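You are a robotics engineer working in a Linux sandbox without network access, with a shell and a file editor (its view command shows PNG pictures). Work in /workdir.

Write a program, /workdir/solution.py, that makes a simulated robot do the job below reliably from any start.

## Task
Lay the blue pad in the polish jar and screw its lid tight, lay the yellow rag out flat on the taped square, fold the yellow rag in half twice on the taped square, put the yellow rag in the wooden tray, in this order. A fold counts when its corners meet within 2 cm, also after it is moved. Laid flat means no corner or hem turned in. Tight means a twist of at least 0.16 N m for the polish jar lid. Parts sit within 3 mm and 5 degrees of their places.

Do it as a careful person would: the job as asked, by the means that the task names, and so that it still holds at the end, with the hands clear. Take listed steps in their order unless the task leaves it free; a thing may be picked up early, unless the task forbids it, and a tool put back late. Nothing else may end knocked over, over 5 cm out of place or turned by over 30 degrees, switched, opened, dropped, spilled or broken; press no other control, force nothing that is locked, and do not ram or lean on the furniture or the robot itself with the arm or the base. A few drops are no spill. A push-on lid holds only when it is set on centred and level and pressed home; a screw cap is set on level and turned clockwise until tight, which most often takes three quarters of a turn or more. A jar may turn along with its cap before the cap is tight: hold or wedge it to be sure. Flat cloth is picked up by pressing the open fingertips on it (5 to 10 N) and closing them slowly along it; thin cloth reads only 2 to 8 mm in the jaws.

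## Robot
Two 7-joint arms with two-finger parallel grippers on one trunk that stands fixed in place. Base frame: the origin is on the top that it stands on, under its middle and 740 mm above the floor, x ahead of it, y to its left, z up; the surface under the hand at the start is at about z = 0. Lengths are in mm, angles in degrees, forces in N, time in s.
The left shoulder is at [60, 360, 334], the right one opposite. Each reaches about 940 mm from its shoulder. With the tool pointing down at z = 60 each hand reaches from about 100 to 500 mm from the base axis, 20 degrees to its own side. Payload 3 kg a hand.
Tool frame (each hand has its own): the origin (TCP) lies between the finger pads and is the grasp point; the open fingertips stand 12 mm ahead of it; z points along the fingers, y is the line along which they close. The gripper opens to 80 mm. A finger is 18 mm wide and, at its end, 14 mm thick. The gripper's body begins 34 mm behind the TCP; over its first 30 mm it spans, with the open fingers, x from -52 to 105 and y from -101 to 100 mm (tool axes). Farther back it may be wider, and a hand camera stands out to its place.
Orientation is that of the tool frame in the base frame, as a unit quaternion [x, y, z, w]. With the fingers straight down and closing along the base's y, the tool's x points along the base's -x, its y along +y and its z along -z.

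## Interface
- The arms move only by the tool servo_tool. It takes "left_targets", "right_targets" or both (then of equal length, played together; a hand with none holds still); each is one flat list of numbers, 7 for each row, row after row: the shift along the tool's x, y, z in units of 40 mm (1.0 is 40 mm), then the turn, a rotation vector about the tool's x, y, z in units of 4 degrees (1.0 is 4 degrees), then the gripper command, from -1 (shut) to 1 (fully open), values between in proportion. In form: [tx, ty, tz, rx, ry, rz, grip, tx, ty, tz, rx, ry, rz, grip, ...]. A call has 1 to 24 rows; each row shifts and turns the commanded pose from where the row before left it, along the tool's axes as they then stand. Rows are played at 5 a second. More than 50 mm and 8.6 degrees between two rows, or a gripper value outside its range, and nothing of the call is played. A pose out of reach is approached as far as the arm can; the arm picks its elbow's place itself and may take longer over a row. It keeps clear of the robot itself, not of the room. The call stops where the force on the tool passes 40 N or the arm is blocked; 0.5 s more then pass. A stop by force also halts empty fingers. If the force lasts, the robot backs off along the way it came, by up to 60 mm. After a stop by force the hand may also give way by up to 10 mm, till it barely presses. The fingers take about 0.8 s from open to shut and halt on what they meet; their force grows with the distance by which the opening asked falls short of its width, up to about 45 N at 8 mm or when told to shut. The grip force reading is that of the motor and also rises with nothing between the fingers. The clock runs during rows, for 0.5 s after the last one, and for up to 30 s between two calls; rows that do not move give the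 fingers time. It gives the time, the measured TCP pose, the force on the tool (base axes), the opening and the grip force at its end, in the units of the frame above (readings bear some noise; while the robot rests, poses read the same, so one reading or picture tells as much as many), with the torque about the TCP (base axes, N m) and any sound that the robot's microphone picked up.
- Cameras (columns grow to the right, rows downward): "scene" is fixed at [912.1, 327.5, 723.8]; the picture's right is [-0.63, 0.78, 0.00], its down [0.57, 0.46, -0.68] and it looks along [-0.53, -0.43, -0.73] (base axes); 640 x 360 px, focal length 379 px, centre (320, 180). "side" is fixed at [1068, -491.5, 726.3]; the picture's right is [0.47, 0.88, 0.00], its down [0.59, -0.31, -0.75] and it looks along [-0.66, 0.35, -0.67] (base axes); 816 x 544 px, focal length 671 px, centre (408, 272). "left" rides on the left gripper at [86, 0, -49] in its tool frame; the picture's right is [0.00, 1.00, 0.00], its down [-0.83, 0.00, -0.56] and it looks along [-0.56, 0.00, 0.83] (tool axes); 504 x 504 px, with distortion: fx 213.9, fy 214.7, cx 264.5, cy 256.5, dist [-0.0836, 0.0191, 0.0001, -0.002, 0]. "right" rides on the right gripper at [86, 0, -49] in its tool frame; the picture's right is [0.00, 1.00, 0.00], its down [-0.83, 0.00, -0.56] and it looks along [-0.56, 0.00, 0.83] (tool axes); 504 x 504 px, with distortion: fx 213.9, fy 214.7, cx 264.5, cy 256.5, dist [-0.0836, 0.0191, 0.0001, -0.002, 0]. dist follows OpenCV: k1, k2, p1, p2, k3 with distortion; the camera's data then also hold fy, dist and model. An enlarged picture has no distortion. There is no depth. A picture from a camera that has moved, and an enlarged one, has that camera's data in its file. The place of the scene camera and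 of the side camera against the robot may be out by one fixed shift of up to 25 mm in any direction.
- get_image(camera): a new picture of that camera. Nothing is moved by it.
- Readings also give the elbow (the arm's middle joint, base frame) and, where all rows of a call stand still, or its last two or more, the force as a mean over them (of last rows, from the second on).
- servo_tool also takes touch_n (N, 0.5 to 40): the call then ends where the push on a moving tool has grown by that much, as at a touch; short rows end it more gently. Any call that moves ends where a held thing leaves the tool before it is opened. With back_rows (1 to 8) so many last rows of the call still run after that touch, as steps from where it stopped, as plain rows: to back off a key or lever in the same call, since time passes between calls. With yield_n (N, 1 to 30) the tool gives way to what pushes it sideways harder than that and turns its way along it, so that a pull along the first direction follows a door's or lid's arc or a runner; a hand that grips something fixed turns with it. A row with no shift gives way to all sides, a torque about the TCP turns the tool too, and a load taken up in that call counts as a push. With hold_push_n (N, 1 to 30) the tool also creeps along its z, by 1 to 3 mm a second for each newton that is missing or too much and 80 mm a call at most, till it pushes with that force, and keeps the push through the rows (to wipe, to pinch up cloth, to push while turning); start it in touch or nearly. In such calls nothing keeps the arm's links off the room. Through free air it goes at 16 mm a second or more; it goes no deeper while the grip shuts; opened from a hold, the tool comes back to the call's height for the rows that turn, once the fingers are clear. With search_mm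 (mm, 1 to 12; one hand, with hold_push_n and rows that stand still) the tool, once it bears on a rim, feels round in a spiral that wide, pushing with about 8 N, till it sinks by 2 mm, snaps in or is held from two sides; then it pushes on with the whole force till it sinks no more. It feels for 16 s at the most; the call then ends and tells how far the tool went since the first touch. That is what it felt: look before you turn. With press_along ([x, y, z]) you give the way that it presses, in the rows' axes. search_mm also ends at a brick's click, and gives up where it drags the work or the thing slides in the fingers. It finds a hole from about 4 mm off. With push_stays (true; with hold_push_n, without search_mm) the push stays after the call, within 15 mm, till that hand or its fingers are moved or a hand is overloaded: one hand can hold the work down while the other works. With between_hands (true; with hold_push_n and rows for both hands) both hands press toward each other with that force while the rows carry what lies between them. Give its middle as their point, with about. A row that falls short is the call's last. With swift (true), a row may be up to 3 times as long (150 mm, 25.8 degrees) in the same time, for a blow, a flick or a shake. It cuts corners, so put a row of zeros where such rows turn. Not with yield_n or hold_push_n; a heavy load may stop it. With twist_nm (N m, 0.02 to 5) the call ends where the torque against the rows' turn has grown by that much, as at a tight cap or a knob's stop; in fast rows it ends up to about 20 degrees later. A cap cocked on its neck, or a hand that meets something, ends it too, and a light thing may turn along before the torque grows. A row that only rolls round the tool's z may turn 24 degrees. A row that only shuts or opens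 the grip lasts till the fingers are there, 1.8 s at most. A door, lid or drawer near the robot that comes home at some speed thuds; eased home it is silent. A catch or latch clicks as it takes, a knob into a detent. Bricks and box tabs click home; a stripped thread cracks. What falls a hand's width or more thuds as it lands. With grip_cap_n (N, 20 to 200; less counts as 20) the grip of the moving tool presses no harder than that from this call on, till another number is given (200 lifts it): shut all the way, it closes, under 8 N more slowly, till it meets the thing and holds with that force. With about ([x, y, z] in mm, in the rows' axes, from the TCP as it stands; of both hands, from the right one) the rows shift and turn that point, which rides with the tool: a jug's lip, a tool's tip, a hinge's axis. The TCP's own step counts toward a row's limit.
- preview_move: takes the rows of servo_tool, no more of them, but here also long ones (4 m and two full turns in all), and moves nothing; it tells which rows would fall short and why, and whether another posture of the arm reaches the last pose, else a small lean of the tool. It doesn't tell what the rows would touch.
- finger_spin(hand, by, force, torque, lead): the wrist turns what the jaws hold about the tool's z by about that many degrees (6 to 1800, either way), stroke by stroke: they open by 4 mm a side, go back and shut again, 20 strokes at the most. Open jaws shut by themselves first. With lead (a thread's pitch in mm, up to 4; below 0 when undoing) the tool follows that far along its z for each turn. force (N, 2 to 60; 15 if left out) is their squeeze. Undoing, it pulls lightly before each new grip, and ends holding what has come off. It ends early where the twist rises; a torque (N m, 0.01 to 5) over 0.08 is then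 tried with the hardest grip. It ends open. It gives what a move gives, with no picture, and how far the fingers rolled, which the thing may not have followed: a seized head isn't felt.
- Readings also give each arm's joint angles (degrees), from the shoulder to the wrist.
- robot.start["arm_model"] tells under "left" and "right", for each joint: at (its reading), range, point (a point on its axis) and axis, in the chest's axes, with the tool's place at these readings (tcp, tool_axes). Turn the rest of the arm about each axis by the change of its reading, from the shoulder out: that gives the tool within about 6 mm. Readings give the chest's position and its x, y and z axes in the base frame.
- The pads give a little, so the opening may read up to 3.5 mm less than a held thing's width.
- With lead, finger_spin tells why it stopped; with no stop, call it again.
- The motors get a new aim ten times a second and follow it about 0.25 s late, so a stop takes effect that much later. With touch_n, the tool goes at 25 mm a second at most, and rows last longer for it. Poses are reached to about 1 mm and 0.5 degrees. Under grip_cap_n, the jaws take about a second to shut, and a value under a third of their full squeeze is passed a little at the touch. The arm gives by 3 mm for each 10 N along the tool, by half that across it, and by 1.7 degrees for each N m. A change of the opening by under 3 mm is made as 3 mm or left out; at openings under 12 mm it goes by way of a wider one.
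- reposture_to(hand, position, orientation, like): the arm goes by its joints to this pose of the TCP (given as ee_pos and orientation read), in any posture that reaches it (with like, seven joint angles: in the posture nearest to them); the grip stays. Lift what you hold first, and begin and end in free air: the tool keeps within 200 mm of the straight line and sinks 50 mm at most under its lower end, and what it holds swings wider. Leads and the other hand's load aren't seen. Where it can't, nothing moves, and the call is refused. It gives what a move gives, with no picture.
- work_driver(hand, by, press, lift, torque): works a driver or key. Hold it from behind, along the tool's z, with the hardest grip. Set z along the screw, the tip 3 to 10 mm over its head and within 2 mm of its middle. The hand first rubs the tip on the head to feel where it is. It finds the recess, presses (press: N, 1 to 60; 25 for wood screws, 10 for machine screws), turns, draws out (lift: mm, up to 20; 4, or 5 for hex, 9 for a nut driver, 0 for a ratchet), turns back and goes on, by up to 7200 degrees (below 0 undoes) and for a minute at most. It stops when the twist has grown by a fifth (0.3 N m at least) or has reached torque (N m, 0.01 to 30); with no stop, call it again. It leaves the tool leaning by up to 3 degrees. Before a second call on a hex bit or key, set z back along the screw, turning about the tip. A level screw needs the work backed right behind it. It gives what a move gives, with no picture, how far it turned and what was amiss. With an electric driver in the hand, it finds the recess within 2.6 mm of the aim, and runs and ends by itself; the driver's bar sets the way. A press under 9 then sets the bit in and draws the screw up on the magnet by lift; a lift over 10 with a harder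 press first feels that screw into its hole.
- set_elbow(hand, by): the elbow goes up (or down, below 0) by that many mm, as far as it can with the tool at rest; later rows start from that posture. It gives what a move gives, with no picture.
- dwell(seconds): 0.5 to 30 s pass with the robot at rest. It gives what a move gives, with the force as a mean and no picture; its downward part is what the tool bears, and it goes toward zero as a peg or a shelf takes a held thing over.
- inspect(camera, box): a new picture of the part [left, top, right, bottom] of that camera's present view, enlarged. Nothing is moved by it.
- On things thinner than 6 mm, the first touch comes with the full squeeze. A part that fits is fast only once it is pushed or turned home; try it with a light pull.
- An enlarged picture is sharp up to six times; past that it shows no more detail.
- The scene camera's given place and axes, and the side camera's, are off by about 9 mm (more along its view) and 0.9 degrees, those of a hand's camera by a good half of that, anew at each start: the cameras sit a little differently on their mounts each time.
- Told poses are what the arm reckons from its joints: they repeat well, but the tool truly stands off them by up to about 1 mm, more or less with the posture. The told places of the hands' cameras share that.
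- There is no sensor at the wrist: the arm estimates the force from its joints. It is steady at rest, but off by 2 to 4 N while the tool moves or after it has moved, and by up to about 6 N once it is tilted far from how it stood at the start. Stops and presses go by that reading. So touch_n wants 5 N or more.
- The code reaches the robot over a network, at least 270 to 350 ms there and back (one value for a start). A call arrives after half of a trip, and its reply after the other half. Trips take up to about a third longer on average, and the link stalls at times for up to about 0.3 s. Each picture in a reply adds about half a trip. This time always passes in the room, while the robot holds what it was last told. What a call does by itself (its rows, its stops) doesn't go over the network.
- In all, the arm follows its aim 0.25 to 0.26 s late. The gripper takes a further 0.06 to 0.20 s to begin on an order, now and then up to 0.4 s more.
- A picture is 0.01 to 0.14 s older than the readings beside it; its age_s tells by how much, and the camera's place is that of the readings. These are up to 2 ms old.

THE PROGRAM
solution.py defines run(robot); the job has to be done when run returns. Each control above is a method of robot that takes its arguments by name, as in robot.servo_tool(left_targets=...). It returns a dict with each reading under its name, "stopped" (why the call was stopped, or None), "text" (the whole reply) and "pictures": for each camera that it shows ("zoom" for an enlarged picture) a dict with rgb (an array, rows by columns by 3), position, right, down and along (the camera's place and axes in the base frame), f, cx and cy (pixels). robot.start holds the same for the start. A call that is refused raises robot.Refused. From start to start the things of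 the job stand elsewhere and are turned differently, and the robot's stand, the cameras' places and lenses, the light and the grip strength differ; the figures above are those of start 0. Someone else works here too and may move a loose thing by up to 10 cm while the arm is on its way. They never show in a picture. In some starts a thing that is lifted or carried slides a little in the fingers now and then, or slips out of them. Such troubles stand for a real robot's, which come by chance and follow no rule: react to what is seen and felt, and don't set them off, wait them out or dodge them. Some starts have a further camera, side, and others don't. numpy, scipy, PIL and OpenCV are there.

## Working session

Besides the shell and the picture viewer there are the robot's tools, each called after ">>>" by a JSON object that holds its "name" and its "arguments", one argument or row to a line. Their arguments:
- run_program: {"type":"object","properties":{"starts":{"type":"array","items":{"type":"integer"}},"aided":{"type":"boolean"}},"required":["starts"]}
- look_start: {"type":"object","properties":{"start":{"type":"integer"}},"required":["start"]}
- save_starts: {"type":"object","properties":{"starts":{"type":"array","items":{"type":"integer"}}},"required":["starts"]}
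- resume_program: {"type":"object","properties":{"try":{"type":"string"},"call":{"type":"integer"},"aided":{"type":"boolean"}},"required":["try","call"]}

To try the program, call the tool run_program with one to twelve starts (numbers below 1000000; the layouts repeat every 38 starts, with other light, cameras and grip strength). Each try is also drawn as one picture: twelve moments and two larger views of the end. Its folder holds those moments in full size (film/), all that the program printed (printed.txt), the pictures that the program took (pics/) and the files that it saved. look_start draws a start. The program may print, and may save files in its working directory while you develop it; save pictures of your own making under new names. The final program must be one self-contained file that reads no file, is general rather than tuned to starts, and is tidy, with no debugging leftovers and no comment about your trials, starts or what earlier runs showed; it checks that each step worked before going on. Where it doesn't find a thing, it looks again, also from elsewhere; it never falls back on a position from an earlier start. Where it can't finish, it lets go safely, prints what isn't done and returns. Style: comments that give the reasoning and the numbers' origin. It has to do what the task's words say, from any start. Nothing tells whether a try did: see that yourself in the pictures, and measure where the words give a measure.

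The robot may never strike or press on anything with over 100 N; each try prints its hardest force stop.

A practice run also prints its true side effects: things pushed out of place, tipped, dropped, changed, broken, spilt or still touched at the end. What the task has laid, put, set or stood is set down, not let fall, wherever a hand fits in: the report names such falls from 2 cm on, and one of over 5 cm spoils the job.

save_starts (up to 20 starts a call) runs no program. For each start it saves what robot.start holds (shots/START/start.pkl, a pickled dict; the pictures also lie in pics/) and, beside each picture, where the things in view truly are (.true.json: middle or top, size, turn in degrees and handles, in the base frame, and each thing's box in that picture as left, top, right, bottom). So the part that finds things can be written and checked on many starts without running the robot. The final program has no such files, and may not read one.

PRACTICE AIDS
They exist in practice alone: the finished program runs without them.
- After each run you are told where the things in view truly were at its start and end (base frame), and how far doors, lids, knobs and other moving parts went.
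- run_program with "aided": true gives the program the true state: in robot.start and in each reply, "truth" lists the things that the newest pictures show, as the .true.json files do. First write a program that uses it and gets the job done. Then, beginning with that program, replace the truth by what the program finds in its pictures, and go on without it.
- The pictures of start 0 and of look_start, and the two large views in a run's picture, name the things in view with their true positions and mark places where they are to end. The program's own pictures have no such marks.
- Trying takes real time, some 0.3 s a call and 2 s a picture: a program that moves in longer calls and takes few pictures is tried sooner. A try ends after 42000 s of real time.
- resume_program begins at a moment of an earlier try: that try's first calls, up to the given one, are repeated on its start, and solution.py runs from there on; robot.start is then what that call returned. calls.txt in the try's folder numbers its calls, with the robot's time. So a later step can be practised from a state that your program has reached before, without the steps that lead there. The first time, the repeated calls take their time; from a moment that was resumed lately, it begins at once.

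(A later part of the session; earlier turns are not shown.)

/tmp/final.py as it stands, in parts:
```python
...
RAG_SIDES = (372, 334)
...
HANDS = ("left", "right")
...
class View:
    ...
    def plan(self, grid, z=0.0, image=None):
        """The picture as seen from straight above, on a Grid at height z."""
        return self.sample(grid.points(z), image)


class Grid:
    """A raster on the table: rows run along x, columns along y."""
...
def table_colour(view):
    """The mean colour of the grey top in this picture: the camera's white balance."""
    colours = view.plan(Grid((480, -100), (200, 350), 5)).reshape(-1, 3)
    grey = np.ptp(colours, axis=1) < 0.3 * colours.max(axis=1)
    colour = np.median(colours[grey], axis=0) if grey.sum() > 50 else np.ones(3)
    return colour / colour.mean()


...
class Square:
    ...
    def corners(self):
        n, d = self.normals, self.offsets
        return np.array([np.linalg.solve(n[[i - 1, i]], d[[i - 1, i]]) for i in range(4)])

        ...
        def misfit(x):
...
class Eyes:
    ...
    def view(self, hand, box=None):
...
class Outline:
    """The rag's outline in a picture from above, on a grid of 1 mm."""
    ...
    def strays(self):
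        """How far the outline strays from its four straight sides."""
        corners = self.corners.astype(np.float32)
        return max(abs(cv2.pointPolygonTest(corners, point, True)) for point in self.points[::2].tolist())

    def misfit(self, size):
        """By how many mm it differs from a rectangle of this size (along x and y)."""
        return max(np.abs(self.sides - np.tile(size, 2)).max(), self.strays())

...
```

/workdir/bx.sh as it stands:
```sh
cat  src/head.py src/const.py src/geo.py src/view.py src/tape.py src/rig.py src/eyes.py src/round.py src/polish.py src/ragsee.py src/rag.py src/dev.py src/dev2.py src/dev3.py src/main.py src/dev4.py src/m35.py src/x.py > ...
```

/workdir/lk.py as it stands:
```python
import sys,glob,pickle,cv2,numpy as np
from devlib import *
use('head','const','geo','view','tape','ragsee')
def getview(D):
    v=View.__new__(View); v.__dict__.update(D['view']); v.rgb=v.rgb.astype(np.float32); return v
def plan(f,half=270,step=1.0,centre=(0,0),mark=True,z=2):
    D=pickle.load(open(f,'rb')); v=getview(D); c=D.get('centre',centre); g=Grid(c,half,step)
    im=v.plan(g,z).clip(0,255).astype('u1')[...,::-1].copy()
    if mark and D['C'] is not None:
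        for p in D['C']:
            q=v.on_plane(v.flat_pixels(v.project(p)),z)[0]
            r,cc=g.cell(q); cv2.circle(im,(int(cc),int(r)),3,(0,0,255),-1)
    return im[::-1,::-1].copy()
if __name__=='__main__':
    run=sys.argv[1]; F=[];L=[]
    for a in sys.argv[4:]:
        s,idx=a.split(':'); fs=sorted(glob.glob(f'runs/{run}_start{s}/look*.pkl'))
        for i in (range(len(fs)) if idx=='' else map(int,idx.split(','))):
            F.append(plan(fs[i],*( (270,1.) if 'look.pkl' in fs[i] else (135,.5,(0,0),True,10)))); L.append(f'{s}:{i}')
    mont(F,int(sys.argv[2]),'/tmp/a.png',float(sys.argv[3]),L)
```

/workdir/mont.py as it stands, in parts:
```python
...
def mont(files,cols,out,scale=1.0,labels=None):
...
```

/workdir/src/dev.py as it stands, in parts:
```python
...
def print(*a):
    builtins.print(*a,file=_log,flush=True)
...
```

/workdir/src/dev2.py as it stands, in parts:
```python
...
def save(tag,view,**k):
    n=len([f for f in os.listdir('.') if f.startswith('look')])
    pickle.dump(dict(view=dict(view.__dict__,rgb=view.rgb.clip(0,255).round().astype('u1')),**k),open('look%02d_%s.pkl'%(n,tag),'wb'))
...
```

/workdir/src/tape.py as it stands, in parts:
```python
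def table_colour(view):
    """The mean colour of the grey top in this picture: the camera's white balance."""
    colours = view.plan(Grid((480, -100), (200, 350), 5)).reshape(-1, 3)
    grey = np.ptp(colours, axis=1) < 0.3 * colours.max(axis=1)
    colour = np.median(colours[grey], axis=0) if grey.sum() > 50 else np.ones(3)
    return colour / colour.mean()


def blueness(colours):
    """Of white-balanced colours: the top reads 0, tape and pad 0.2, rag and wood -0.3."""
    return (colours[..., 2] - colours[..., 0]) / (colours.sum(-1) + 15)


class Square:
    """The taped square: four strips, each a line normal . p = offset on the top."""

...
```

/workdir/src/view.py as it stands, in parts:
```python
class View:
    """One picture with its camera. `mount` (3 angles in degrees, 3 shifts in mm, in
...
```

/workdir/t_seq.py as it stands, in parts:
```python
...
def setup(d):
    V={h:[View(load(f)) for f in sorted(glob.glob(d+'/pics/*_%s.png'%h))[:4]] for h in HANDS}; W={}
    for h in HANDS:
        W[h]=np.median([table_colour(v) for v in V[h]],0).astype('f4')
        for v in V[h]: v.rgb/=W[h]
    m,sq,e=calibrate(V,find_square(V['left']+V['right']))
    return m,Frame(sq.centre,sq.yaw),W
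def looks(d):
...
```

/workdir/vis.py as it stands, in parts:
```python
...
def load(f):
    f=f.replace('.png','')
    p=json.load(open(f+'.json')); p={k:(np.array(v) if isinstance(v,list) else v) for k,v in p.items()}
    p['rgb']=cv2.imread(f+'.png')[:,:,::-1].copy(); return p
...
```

```bash
cd /workdir; grep -H "  cut" runs/04[6-9]_start*/log.txt runs/05[0-3]_start*/log.txt | cut -c6-330 | grep -v "force on the tool passed" | tail -30; echo; grep -c "force on the tool passed" runs/05[0-3]_start*/log.txt | grep -v ":0"; python - <<'E'
import json,glob
for f in sorted(glob.glob('/workdir/runs/055_start313/pics/*.json'))[52:60]: print(f[-16:], json.load(open(f)).keys())
E
ls runs/055_start313/film
```

```text
050_start161/log.txt:    cut 240 reach left hand out of reach, approached as far as the arm can: row 1 (row 1: the arm would meet the other arm; short by 45.0 mm and 0.0 degrees) [64,46,9,82,-8,52,119]
050_start161/log.txt:    cut 248 reach left hand out of reach, approached as far as the arm can: row 15 (row 15: the arm would meet the other arm; short by 15.0 mm and 1.0 degrees) [67,48,4,79,-4,53,119]
050_start161/log.txt:    cut 252 reach left hand out of reach, approached as far as the arm can: row 8 (row 8: the arm would meet the other arm; short by 32.0 mm and 0.0 degrees) [68,48,3,79,-2,53,118] [-13,22,15,118,-9,40,-133]
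050_start163/log.txt:    cut 328 reach right hand out of reach, approached as far as the arm can: row 2 (row 2: joint 4 at its end (1 is at the shoulder); short by 14.0 mm and 0.0 deg [40,43,1,98,-2,40,-129] [66,-2,-67,174,-17,8,-39]
050_start163/log.txt:    cut 329 reach right hand out of reach, approached as far as the arm can: row 1 (row 1: joint 4 at its end (1 is at the shoulder); short by 15.0 mm and 0.0 deg [40,44,1,97,-2,39,-128] [79,-2,-80,174,-18,7,-38]
050_start163/log.txt:    cut 330 reach right hand out of reach, approached as far as the arm can: row 1 (row 1: joint 4 at its end (1 is at the shoulder); short by 14.0 mm and 0.0 deg [40,45,1,97,-1,38,-129] [88,-2,-88,174,-15,7,-40]
050_start163/log.txt:    cut 331 reach right hand out of reach, approached as far as the arm can: row 1 (row 1: joint 4 at its end (1 is at the shoulder); short by 13.0 mm and 0.0 deg [40,45,1,97,-1,37,-129] [100,-2,-100,174,-16,6,-39]
050_start163/log.txt:    cut 334 reach right hand out of reach, approached as far as the arm can: row 1 (row 1: joint 4 at its end (1 is at the shoulder); short by 10.0 mm and 0.0 deg [41,42,2,99,-2,39,-128] [107,-2,-107,174,-18,6,-37]
050_start163/log.txt:    cut 335 reach right hand out of reach, approached as far as the arm can: row 1 (row 1: the arm would meet the robot's body; short by 15.0 mm and 0.0 degrees) [41,43,2,99,-2,38,-127] [108,-2,-108,174,-19,6,-37]
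050_start163/log.txt:    cut 336 reach right hand out of reach, approached as far as the arm can: row 1 (row 1: the arm would meet the robot's body; short by 15.0 mm and 0.0 degrees) [41,44,2,98,-2,38,-127] [108,-2,-108,174,-19,6,-37]
050_start163/log.txt:    cut 337 reach right hand out of reach, approached as far as the arm can: row 1 (row 1: the arm would meet the robot's body; short by 14.0 mm and 0.0 degrees) [40,45,2,98,-2,37,-128] [108,-2,-108,174,-19,6,-37]
050_start163/log.txt:    cut 438 reach right hand out of reach, approached as far as the arm can: row 2 (row 2: joint 4 at its end (1 is at the shoulder); short by 14.0 mm and 0.0 deg [35,43,7,98,-8,40,-121] [66,-2,-66,174,-18,8,-44]
050_start163/log.txt:    cut 439 reach right hand out of reach, approached as far as the arm can: row 1 (row 1: joint 4 at its end (1 is at the shoulder); short by 15.0 mm and 0.0 deg [35,44,7,97,-8,39,-121] [79,-2,-78,174,-17,7,-44]
050_start163/log.txt:    cut 440 reach right hand out of reach, approached as far as the arm can: row 1 (row 1: joint 4 at its end (1 is at the shoulder); short by 14.0 mm and 0.0 deg [35,45,7,97,-8,38,-120] [92,-2,-91,174,-16,6,-45]
050_start163/log.txt:    cut 442 reach right hand out of reach, approached as far as the arm can: row 1 (row 1: joint 4 at its end (1 is at the shoulder); short by 13.0 mm and 0.0 deg [35,46,7,97,-8,38,-120] [107,-2,-106,174,-18,6,-44]
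050_start163/log.txt:    cut 446 reach right hand out of reach, approached as far as the arm can: row 1 (row 1: joint 4 at its end (1 is at the shoulder); short by 9.0 mm and 0.0 degr [36,42,8,99,-8,39,-119] [104,-2,-102,174,-16,6,-44]
050_start163/log.txt:    cut 447 reach right hand out of reach, approached as far as the arm can: row 1 (row 1: the arm would meet the robot's body; short by 14.0 mm and 0.0 degrees) [36,44,7,99,-9,38,-119] [113,-2,-112,174,-20,6,-42]
050_start163/log.txt:    cut 448 reach right hand out of reach, approached as far as the arm can: row 1 (row 1: the arm would meet the robot's body; short by 15.0 mm and 0.0 degrees) [36,45,7,98,-9,38,-119] [113,-2,-113,174,-20,6,-42]
050_start163/log.txt:    cut 449 reach right hand out of reach, approached as far as the arm can: row 1 (row 1: the arm would meet the robot's body; short by 14.0 mm and 0.0 degrees) [35,45,8,98,-9,37,-120] [113,-2,-113,174,-20,6,-42]
050_start163/log.txt:    cut 452 reach right hand out of reach, approached as far as the arm can: row 1 (row 1: the arm would meet the robot's body; short by 13.0 mm and 0.0 degrees) [36,42,8,101,-9,38,-119] [92,-2,-90,174,-18,6,-42]
050_start163/log.txt:    cut 453 reach right hand out of reach, approached as far as the arm can: row 1 (row 1: joint 4 at its end (1 is at the shoulder); short by 15.0 mm and 0.0 deg [36,43,8,100,-9,37,-118] [99,-2,-97,174,-18,6,-42]
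050_start163/log.txt:    cut 454 reach right hand out of reach, approached as far as the arm can: row 1 (row 1: joint 4 at its end (1 is at the shoulder); short by 14.0 mm and 0.0 deg [36,44,8,100,-9,37,-118] [101,-2,-99,174,-18,6,-43]
050_start163/log.txt:    cut 455 reach right hand out of reach, approached as far as the arm can: row 1 (row 1: joint 4 at its end (1 is at the shoulder); short by 15.0 mm and 0.0 deg [36,45,8,99,-9,37,-118] [101,-2,-99,174,-18,6,-43]
051_start199/log.txt:    cut 406 reach left hand out of reach, approached as far as the arm can: row 14 (row 14: the arm would meet the other arm; short by 8.0 mm and 0.0 degrees) [-2,95,83,65,-65,95,-27] [17,37,-4,111,11,62,-84]
051_start199/log.txt:    cut 408 reach left hand out of reach, approached as far as the arm can: row 3 (row 3: the arm would meet the other arm; short by 12.0 mm and 0.0 degrees) [-2,95,83,65,-65,96,-28] [17,37,-5,108,10,64,-84]
053_start140/log.txt:    cut 815 reach right hand out of reach, approached as far as the arm can: row 6 (row 6: the arm would meet the other arm; short by 6.0 mm and 0.0 degrees) [-5,47,58,119,-37,70,33] [2,6,20,155,-17,47,-8]
053_start140/log.txt:    cut 860 reach left hand out of reach, approached as far as the arm can: row 5 (row 5: the arm would meet the other arm; short by 35.0 mm and 0.0 degrees) [-15,68,72,119,-56,83,47] [-1,-2,26,160,-11,50,-11]
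053_start233/log.txt:    cut 120 stopped in row 3 (left hand): it sank and bears again, or is held from two sides; the commanded pose is now the measured one [58,17,-29,148,30,18,57]
053_start237/log.txt:    cut 415 reach left hand out of reach, approached as far as the arm can: row 7 (row 7: the arm would meet the other arm; short by 23.0 mm and 5.0 degrees) [83,47,-28,82,24,58,81] [-7,18,8,122,-4,40,-108]
053_start237/log.txt:    cut 915 stopped in row 6 (left hand): the arm was blocked (arm near the other arm); the commanded pose is now the measured one [35,32,18,108,-7,66,13] [2,2,11,154,-18,46,-17]

runs/050_start137/log.txt:1
runs/050_start146/log.txt:1
runs/050_start161/log.txt:1
runs/050_start163/log.txt:1
runs/051_start140/log.txt:1
runs/051_start153/log.txt:1
runs/051_start163/log.txt:1
runs/053_start102/log.txt:1
runs/053_start140/log.txt:1
runs/053_start237/log.txt:3
runs/053_start241/log.txt:1
s/286_right.json dict_keys(['position', 'right', 'down', 'along', 'f', 'cx', 'cy', 'fy', 'dist', 'model', 'age_s'])
s/300_right.json dict_keys(['position', 'right', 'down', 'along', 'f', 'cx', 'cy', 'fy', 'dist', 'model', 'age_s'])
s/315_right.json dict_keys(['position', 'right', 'down', 'along', 'f', 'cx', 'cy', 'fy', 'dist', 'model', 'age_s'])
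s/333_right.json dict_keys(['position', 'right', 'down', 'along', 'f', 'cx', 'cy', 'fy', 'dist', 'model', 'age_s'])
s/352_right.json dict_keys(['position', 'right', 'down', 'along', 'f', 'cx', 'cy', 'fy', 'dist', 'model', 'age_s'])
s/367_right.json dict_keys(['position', 'right', 'down', 'along', 'f', 'cx', 'cy', 'fy', 'dist', 'model', 'age_s'])
s/385_right.json dict_keys(['position', 'right', 'down', 'along', 'f', 'cx', 'cy', 'fy', 'dist', 'model', 'age_s'])
s/400_right.json dict_keys(['position', 'right', 'down', 'along', 'f', 'cx', 'cy', 'fy', 'dist', 'model', 'age_s'])
00_0s.png
01_59s.png
02_109s.png
03_208s.png
04_332s.png
05_527s.png
06_771s.png
07_957s.png
08_1179s.png
09_1539s.png
10_1899s.png
11_2278s.png
```

```bash
cd /workdir; cat > t_half.py <<'E'
from t_seq import *
F=[];L=[]
for s in range(300,323):
    d='runs/%s_start%d'%('054' if s<312 else '055',s); n=0; last=None
    for kind,v,f in looks(d):
        if kind!='top': continue
        n+=1; o=Outline(v,Grid((0,0),330),4)
        if 58e3<o.area<68e3 and last is not None and (last.area>110e3 or s==313 and n==6):
            size=np.array(min(RAG_SIDES,RAG_SIDES[::-1],key=last.misfit)) if last.area>110e3 else size
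            print(s,n,o.sides.round(1),'strays %.1f misfit %.1f'%(o.strays(),o.misfit(size/[1,2])),'flat',last.sides.round(0), o.corners[2].round(0))
        last=o
E
python t_half.py
```

```text
300 5 [372.1 170.1 372.  161.6] strays 4.8 misfit 5.4 flat [369. 330. 368. 332.] [-183.  -94.]
301 7 [369.1 168.6 369.2 166.8] strays 5.9 misfit 5.9 flat [369. 331. 364. 331.] [-188.  -95.]
302 5 [369.  168.4 372.5 167.5] strays 5.0 misfit 5.0 flat [367. 329. 368. 333.] [-187.  -92.]
303 5 [373.  168.1 373.  166.2] strays 4.0 misfit 4.0 flat [371. 330. 369. 333.] [-187.  -95.]
304 5 [372.1 168.2 372.1 168.7] strays 3.6 misfit 3.6 flat [369. 328. 369. 335.] [-188.  -92.]
305 5 [371.  169.  371.3 169. ] strays 4.7 misfit 4.7 flat [371. 329. 368. 334.] [-187.  -95.]
306 9 [373.8 168.  369.9 167.1] strays 4.0 misfit 4.0 flat [373. 329. 366. 335.] [-185.  -93.]
307 5 [368.2 168.6 371.5 166.6] strays 4.0 misfit 4.0 flat [374. 330. 363. 332.] [-187.  -94.]
308 7 [372.3 169.4 367.8 165.7] strays 3.1 misfit 4.2 flat [374. 331. 364. 330.] [-184.  -92.]
309 5 [374.4 168.8 369.5 167.1] strays 4.2 misfit 4.2 flat [368. 333. 372. 329.] [-186.  -93.]
310 9 [370.1 168.7 373.2 168.5] strays 3.8 misfit 3.8 flat [367. 327. 369. 336.] [-188.  -94.]
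311 6 [369.3 168.5 372.1 165.6] strays 6.4 misfit 6.4 flat [371. 329. 368. 331.] [-186.  -92.]
312 25 [368.5 169.3 370.3 169. ] strays 5.5 misfit 5.5 flat [366. 329. 372. 335.] [-187.  -96.]
313 5 [371.5 166.3 382.5 165.2] strays 9.6 misfit 10.5 flat [373. 329. 366. 332.] [-185.  -89.]
313 6 [371.3 166.  382.5 165.7] strays 9.6 misfit 10.5 flat [372. 166. 382. 165.] [-185.  -89.]
313 20 [335.3 188.  335.2 188. ] strays 7.0 misfit 7.0 flat [333. 364. 327. 371.] [-171.  -91.]
313 33 [407.2 280.5 165.7 173.9] strays 38.5 misfit 168.3 flat [328. 366. 335. 375.] [-130. -144.]
313 45 [335.5 189.4 337.6 185.5] strays 6.3 misfit 6.3 flat [334. 370. 332. 368.] [-171.  -90.]
314 11 [372.1 166.5 370.6 167.7] strays 5.5 misfit 5.5 flat [371. 331. 368. 333.] [-187.  -94.]
315 3 [369.  169.5 369.1 166.5] strays 3.8 misfit 3.8 flat [367. 325. 366. 330.] [-185.  -97.]
316 5 [370.  169.8 370.  166.9] strays 3.0 misfit 3.0 flat [371. 330. 371. 333.] [-184.  -95.]
317 5 [366.7 165.8 371.5 167. ] strays 5.3 misfit 5.3 flat [363. 328. 369. 332.] [-186.  -95.]
318 13 [367.  166.8 367.7 167. ] strays 7.2 misfit 7.2 flat [371. 333. 360. 326.] [-189.  -92.]
319 5 [369.4 167.  372.9 167. ] strays 4.8 misfit 4.8 flat [368. 328. 368. 331.] [-188.  -91.]
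320 5 [371.  169.4 371.  167.1] strays 3.4 misfit 3.4 flat [369. 331. 368. 333.] [-185.  -93.]
321 6 [366.7 165.3 371.4 168.6] strays 6.3 misfit 6.3 flat [368. 329. 369. 333.] [-186.  -93.]
322 5 [369.4 168.5 371.7 166.7] strays 4.5 misfit 4.5 flat [373. 328. 367. 332.] [-185.  -92.]
```

```bash
cd /workdir; python - <<'E'
import glob,pickle,numpy as np
for d in sorted(glob.glob('runs/05[0-3]_start*')):
    fs=sorted(glob.glob(d+'/look*_look.pkl'))
    if len(fs)<13: continue
    out=[]
    for f in fs:
        t=pickle.load(open(f,'rb'))['t']
        if not t: continue
        C=np.array(t['own_corners'])
        if t['lies_open']>.93: out.append(','.join('%d'%z if z>4 else '.' for z in C[:,2]))
        else: out.append('(%d)'%(100*t['lies_open']))
    print(d[5:],' '.join(out))
E
cat > t_z.py <<'E'
from t_seq import *
F=[];L=[]; n=0
for kind,v,f in looks('runs/055_start313'):
    if kind=='top':
        n+=1
        if 9<=n<=20:
            o=Outline(v,Grid((0,0),300),2); k={9:0,10:1,11:2,12:3,13:0,14:1,15:2,16:3,17:0,18:1,19:2,20:2}[n]
            F.append(v.plan(Grid(o.corners[k]*.88,60,.4),2).clip(0,255).astype('u1')[::-1,::-1,::-1].copy()); L.append(str(n))
mont(F,6,'/tmp/a.png',1,L)
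E
python t_z.py
```

```text
050_start137 (28) .,.,14,. .,.,.,. (51) (28) (34) (75) (79) .,.,.,. .,.,.,. (50) (24) (30) (57) .,.,11,.
050_start146 (28) .,.,29,. .,.,29,. .,.,5,. (52) (50) (85) (93) (88) .,18,10,. .,.,11,. (50) (27)
050_start163 (28) .,.,.,. (93) (50) (80) (40) (40) (36) (75) (90) (89) .,26,.,5 .,25,.,. .,26,.,.
051_start157 (28) (93) .,.,.,. .,.,.,. .,.,.,7 .,.,.,. .,.,.,. .,.,.,. (32) (89) .,5,6,6 (51) (27) (26)
053_start140 (28) (91) .,20,7,. .,.,.,5 .,.,.,. .,.,.,. .,.,.,7 .,.,.,10 .,.,.,5 .,.,.,. (52) (27) (26) (26) (26) (48) (45) (59) (66) 10,10,6,. 9,.,6,. 5,.,7,. .,.,7,. (51) (26) (38) (34) (37) .,.,.,. .,.,10,.
053_start233 (28) .,.,23,. .,.,.,. .,.,.,. .,.,.,. .,.,.,. .,.,.,. .,.,.,. .,.,.,. .,.,.,. .,.,.,. (51) (26) (26)
053_start237 (28) .,.,.,. (45) (77) (90) (40) (39) (43) (40) (47) (32) (40) (33) (31) (43) (63) .,.,7,. .,.,.,. .,.,.,. .,.,.,. .,.,.,. .,.,11,. (54) (55)
```

View /tmp/a.png

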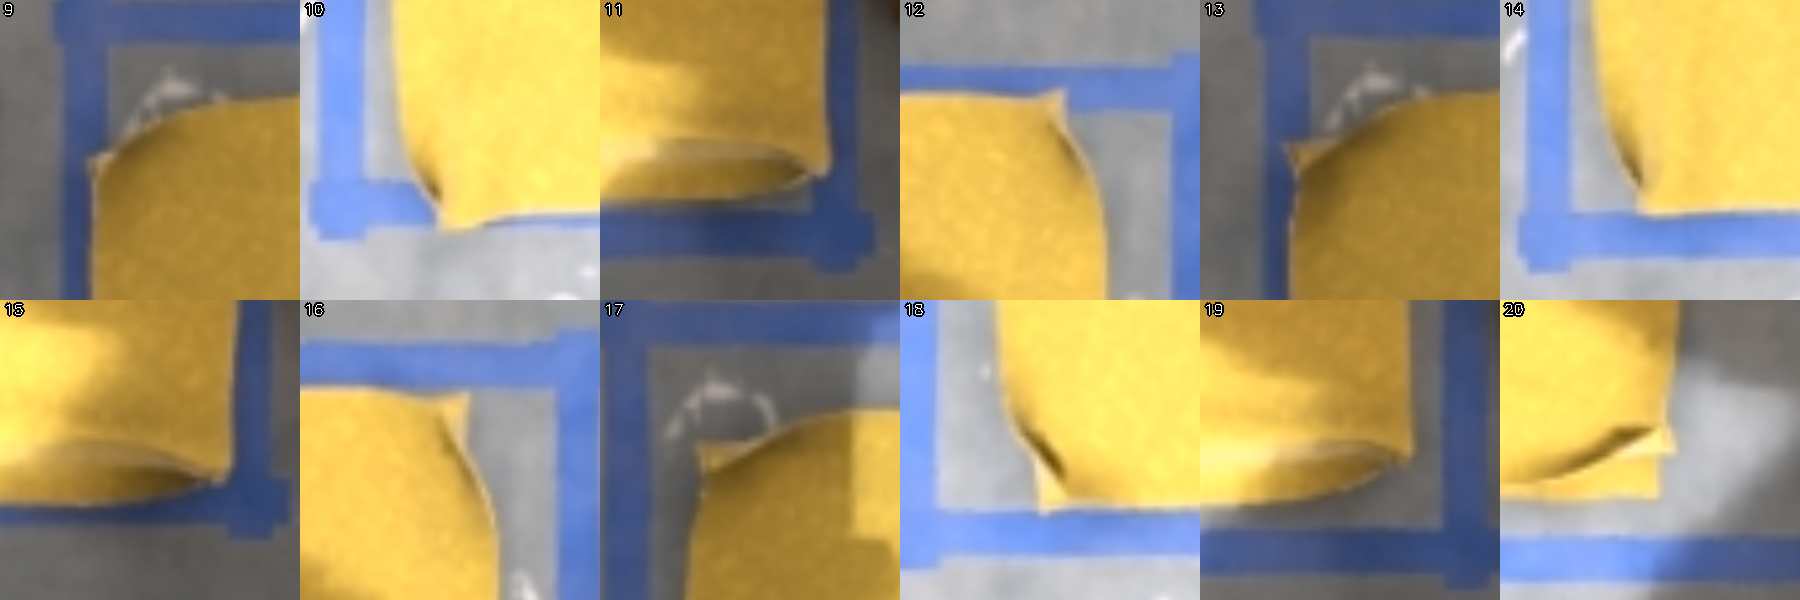

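```bash
cd /workdir; grep -h -i "pinch\|touch\|press" runs/0[0-3]*_start*/log.txt | grep "F" | awk 'NR%40==1' | cut -c1-170 | head -24; echo; grep -h "cut" runs/035_start[0-3]/log.txt | head -2; echo; grep -h "force on the tool" runs/05*/log.txt | cut -c1-60; cat src/e3.py src/e4.py | head -60; ls runs | sed 's/_start.*//' | uniq | head -12 | tr '\n' ' '; cat runs/001_start0/printed.txt 2>/dev/null | head -30
```

```text
pinch t=16.6 dt=100.6 | l [480.0, 100.5, 249.8] F[0.5, -1.9, -1.1] w80.0 g0.0 | r [352.4, -207.8, 14.1] F[0.5, -0.4, 1.3] w2.8 g9.5 
pinch t=20.1 dt=109.6 | l [484.6, -47.9, 14.8] F[0.8, 1.2, 4.0] w3.1 g33.0 | r [353.2, -208.6, 13.9] F[-2.1, 0.4, 1.7] w2.8 g5.2 
pinch t=55.4 dt=80.0 | l [323.4, -135.3, 14.1] F[0.6, 1.0, 2.1] w2.9 g5.0 | r [651.3, -130.8, 14.2] F[-2.5, 0.6, 1.2] w2.9 g6.2 
 pinch 41 l z15.1 F6.5 w3.1 g17.0 r z13.9 F2.9 w2.8 g12.0  
 pinch 34 l z14.4 F3.0 w3.2 g11.6 r z13.9 F2.8 w2.8 g7.7  
   pinch l z14.1 F7 r z12.4 F7 >14.1 F6 12.4 F7 w1.6 w2.0
   pinch r z15.5 F8 >15.8 F7 w6.7
   pinch l z12.3 F7 r z13.8 F7 >12.4 F5 13.6 F8 w2.0 w1.7
   pinch r z13.8 F6 >15.5 F0 w2.4
   pinch l z12.2 F8 r z13.8 F8 >12.3 F10 13.8 F10 w1.6 w1.9

    cut 39 stopped in row 24 (left hand): the force on the tool changed by as much as was asked; the commanded pose now l
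    cut 61 stopped in row 24 (right hand): the force on the tool passed its limit at 40 N (the readings are from after th

    cut 195 stopped in row 17 (right hand): the force on the
    cut 412 stopped in row 14 (right hand): the force on the
    cut 191 stopped in row 13 (right hand): the force on the
    cut 527 stopped in row 17 (left hand): the force on the 
    cut 342 stopped in row 17 (left hand): the force on the 
    cut 428 stopped in row 15 (right hand): the force on the
    cut 371 stopped in row 15 (right hand): the force on the
    cut 339 stopped in row 6 (left hand): the force on the t
    cut 763 stopped in row 17 (left hand): the force on the 
    cut 686 stopped in row 17 (right hand): the force on the
    cut 690 stopped in row 16 (right hand): the force on the
    cut 833 stopped in row 14 (left hand): the force on the 
    cut 242 stopped in row 17 (right hand): the force on the
def pinch(g,goals,w,z,st):
    g.move(**{h:([*xy,60],down(yaw),w) for h,(xy,yaw) in goals.items()}); g.show('over')
    g.move(step=15,**{h:([*xy,20],down(yaw),w) for h,(xy,yaw) in goals.items()})
    paths={}
    for h,(xy,yaw) in goals.items():
        P=lambda z,w:(np.array([*xy,z]),down(yaw),w/40-1)
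        paths[h]=[P(17,w),P(15,w),P(z,w),P(z,w)]+[P(z,x) for x in np.arange(w-st,11,-st)]+[P(z,0)]*3
    g.play(paths); g.show('pinch')
    for k in range(3):
        if not g.r['stopped']: break
        g.play({h:[(g.pos(h),g.R(h),-1)]*3 for h in goals}); g.show('again')
def run(robot):
    g=Rig(robot); s=start_no()
    V={0:(60,14,8),1:(60,13,8),2:(60,12,8),3:(60,14,60),4:(60,13,60),5:(60,12,60),6:(50,13,8),7:(40,13,8),8:(50,13,60),10:(60,15,8),13:(60,11,8),14:(40,12,60)}
    w,z,st=V[s]
    c=np.array([334,-226.]); d=np.array([1,1])/2**.5
    g.move(left=([480,100,250],down(20)))
    pinch(g,{'right':(c+25*d,45)},w,z,st)
    g.move(right=([340,-260,70],),step=20); g.show('lift'); g.pic('right'); print(ragp(g.r))
    c2=np.array(rag(g.call('get_image',camera='scene'))['own_corners'][2]); print(c2)
    pinch(g,{'left':(c2[:2]-[12,6],20)},w,z,st)
    g.move(left=(g.pos('left')+[0,0,60],),step=20); g.show('lift'); g.pic('left')
    g.move(right=([480,-260,360],down(45)),left=([480,-20,360],down(135)),step=30); g.show('up')
    g.move(right=([620,-275,340],down(45)),left=([620,-5,340],down(135)),step=30,hold=4); g.show('up')
    g.pic('side'); print(ragp(g.call('get_image',camera='scene')))
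    for x,zz,stp in ((560,250,25),(350,40,25),(348,16,10)):
        g.move(right=([x,-275,zz],down(45)),left=([x,-5,zz],down(135)),step=stp); g.show('lay')
    g.pic('side')
    g.move(right=(None,None,40),left=(None,None,40),hold=2); g.show('open')
    g.move(right=(g.pos('right')+[0,0,60],),left=(g.pos('left')+[0,0,60],))
    g.move(right=([450,-140,330],down(0,30),80),left=([450,230,330],down(0,0),80))
    r=g.call('get_image',camera='right'); print(ragp(r))
def txt(g):
    print('   ',[l for l in g.r['text'].split('\n') if not l.startswith(('left_','right_','chest','time'))], g.r['left_joint angles'], g.r['right_joint angles'])
def run(robot):
    g=Rig(robot)
    g.move(right=([340,-260,100],down(45),20),left=([430,-30,100],down(20),20)); g.show(); txt(g)
    g.move(right=([480,-260,360],down(45)),left=([480,-20,360],down(135)),step=30); g.show('up'); txt(g)
    g.move(right=([620,-275,340],down(45)),left=([620,-5,340],down(135)),step=30,hold=4); g.show('up'); txt(g)
    g.move(right=([620,-275,340],down(45)),left=([620,-5,340],down(-45)),step=45); g.show('up'); txt(g)
    g.move(right=([620,-275,340],down(45)),left=([620,-5,340],down(-45)),step=45); g.show('up'); txt(g)
    g.move(right=([350,-275,100],down(45)),left=([350,-5,100],down(-45)),step=45); g.show('up'); txt(g)
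    g.move(right=([350,-275,100],down(45)),left=([350,-5,100],down(-45)),step=45); g.show('up'); txt(g)
    r=g.call('preview_move',right_targets=[2,0,0,0,0,0,0, 2,0,0,0,0,0,0]); print(r['text'], r.keys())
    g.move(right=([450,-275,100],down(0)),left=([450,-5,100],down(0)),step=45); g.show('up'); txt(g)
    g.move(right=([450,-245,100],down(0)),left=([450,-35,100],down(0)),step=15); g.show('near'); txt(g)
    g.move(right=([450,-240,100],down(-90)),left=([450,60,100],down(90)),step=45); g.show('back'); txt(g)
    g.move(right=([450,-200,100],down(-90)),left=([450,-80,100],down(90)),step=25); g.show('back'); txt(g)
003 004 005 006 007 008 009 010 011 012 013 014 
```

```bash
cd /workdir; ls runs/055_start315/film; python -c "
from PIL import Image
import glob
fs=sorted(glob.glob('runs/055_start315/film/*.png'))
ims=[Image.open(f) for f in fs[7:11]]; print(ims[0].size)
w,h=ims[0].size; o=Image.new('RGB',(2*w,2*h))
for k,i in enumerate(ims): o.paste(i,(k%2*w,k//2*h))
o.thumbnail((1700,1200)); o.save('/tmp/a.png')"
```

```text
00_0s.png
01_26s.png
02_52s.png
03_79s.png
04_95s.png
05_121s.png
06_147s.png
07_188s.png
08_224s.png
09_286s.png
10_338s.png
11_402s.png
(640, 400)
```

View /tmp/a.png

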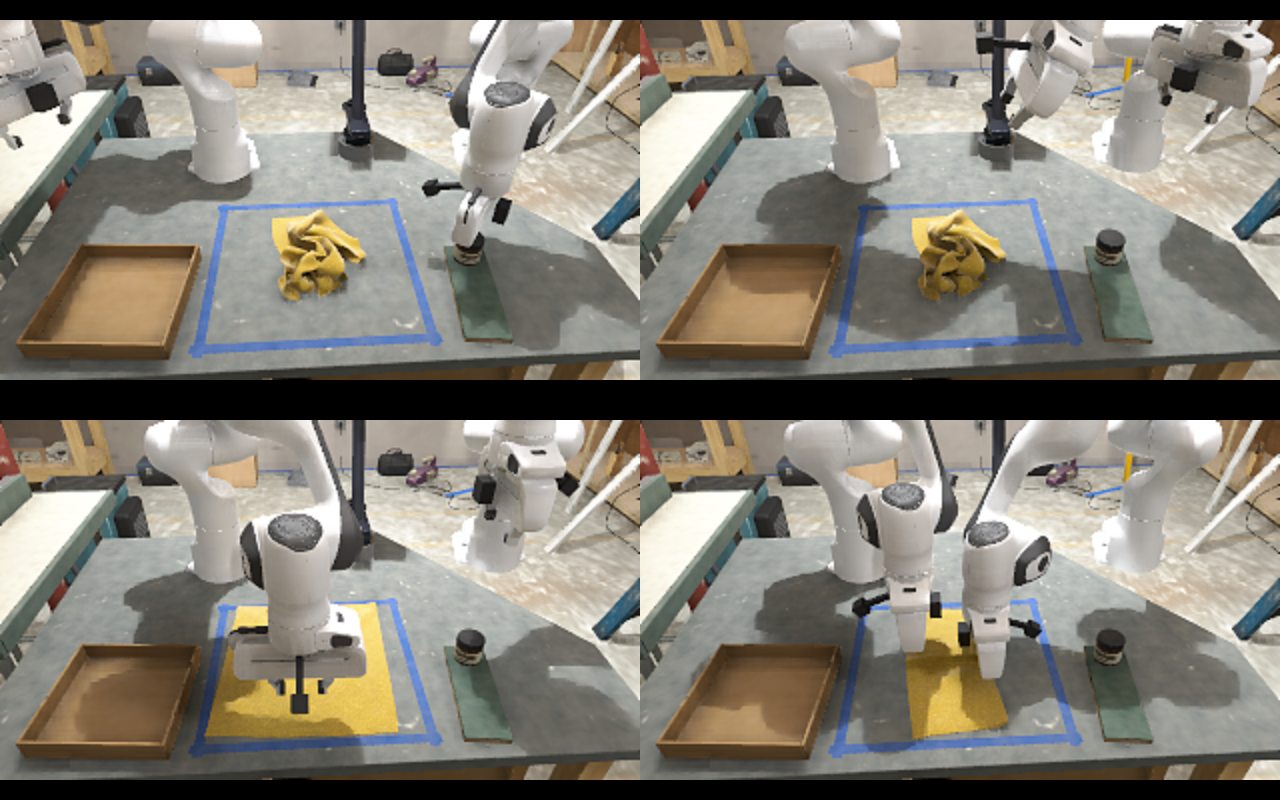

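```bash
cd /workdir; cp -r src old/src54; python - <<'E'
import re
p='src/view.py'; s=open(p).read()
a=s.index('def table_colour'); b=s.index('def blueness') if 'def blueness' in s else len(s)
print(s[a:b]); print('----',s[b:b+100])
new='''def table_colour(view):
    """The camera's white balance: the commonest hue on the bench, which is that of the grey top,
    whatever the cast. Parts that are out of the picture or overexposed don't count."""
    colours = view.plan(Grid((480, -100), (200, 350), 5)).reshape(-1, 3)
    colours = colours[(colours.min(axis=1) > 20) & (colours.max(axis=1) < 250)]
    if len(colours) < 50:
        return np.ones(3)
    hues = colours / colours.mean(axis=1, keepdims=True)
    hue = np.median(hues, axis=0)
    for _ in range(4):
        hue = np.median(hues[np.argsort(np.abs(hues - hue).max(axis=1))[:len(hues) // 2]], axis=0)
    return hue


'''
open('/tmp/old_tc.py','w').write(s[a:b].replace('table_colour','old_colour'))
open(p,'w').write((s[:a]+new+s[b:]).rstrip('\n')+'\n')
E
cat > t_white.py <<'E'
import sys
from lk import *
exec(open('/tmp/old_tc.py').read())
R=[]
for d in sorted(glob.glob('runs/05[12345]_start*')):
    for h in HANDS:
        V=[View(load(f)) for f in sorted(glob.glob(d+'/pics/*_%s.png'%h))[:4]]
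        a=np.median([old_colour(v) for v in V],axis=0); B=np.array([table_colour(v) for v in V]); b=np.median(B,axis=0)
        R.append(np.r_[b-a,np.ptp(B,axis=0)])
        if np.abs(b-a).max()>.012: print(d,h,a,b,np.ptp(B,axis=0))
np.set_printoptions(precision=3); R=np.array(R); print(np.median(R,0),np.abs(R[:-1]).max(0))
E
python t_white.py
cat > t_mid2.py <<'E'
from t_seq import *
R={}
for s in range(300,323):
    d='runs/%s_start%d'%('054' if s<312 else '055',s); n=0
    for kind,v,f in looks(d):
        if kind!='top': continue
        n+=1; o=Outline(v,Grid((0,0),330),2)
        if o.area>115e3: R.setdefault('first' if n==2 else 'long x' if o.sides[0]>o.sides[1] else 'long y',[]).append(np.r_[o.corners.mean(0),o.corners[[0,3],0].mean(),o.corners[1:3,0].mean(),o.yaw])
for k,v in R.items(): print(k,len(v),np.mean(v,0),np.std(v,0))
E
python t_mid2.py
```

```text
first 22 [  -9.51    3.73  173.46 -192.47    2.36] [3.89 6.48 4.24 3.99 2.23]
long y 51 [  -5.27    4.11  161.09 -171.64    1.29] [ 9.   10.09  9.58  8.58  3.13]
long x 48 [  -0.38   -3.01  184.18 -184.94   -1.19] [6.23 9.18 7.77 5.06 2.46]Traceback (most recent call last):
  File "<stdin>", line 3, in <module>
ValueError: substring not found
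Traceback (most recent call last):
  File "/workdir/t_white.py", line 3, in <module>
    exec(open('/tmp/old_tc.py').read())
         ~~~~^^^^^^^^^^^^^^^^^^
FileNotFoundError: [Errno 2] No such file or directory: '/tmp/old_tc.py'
```

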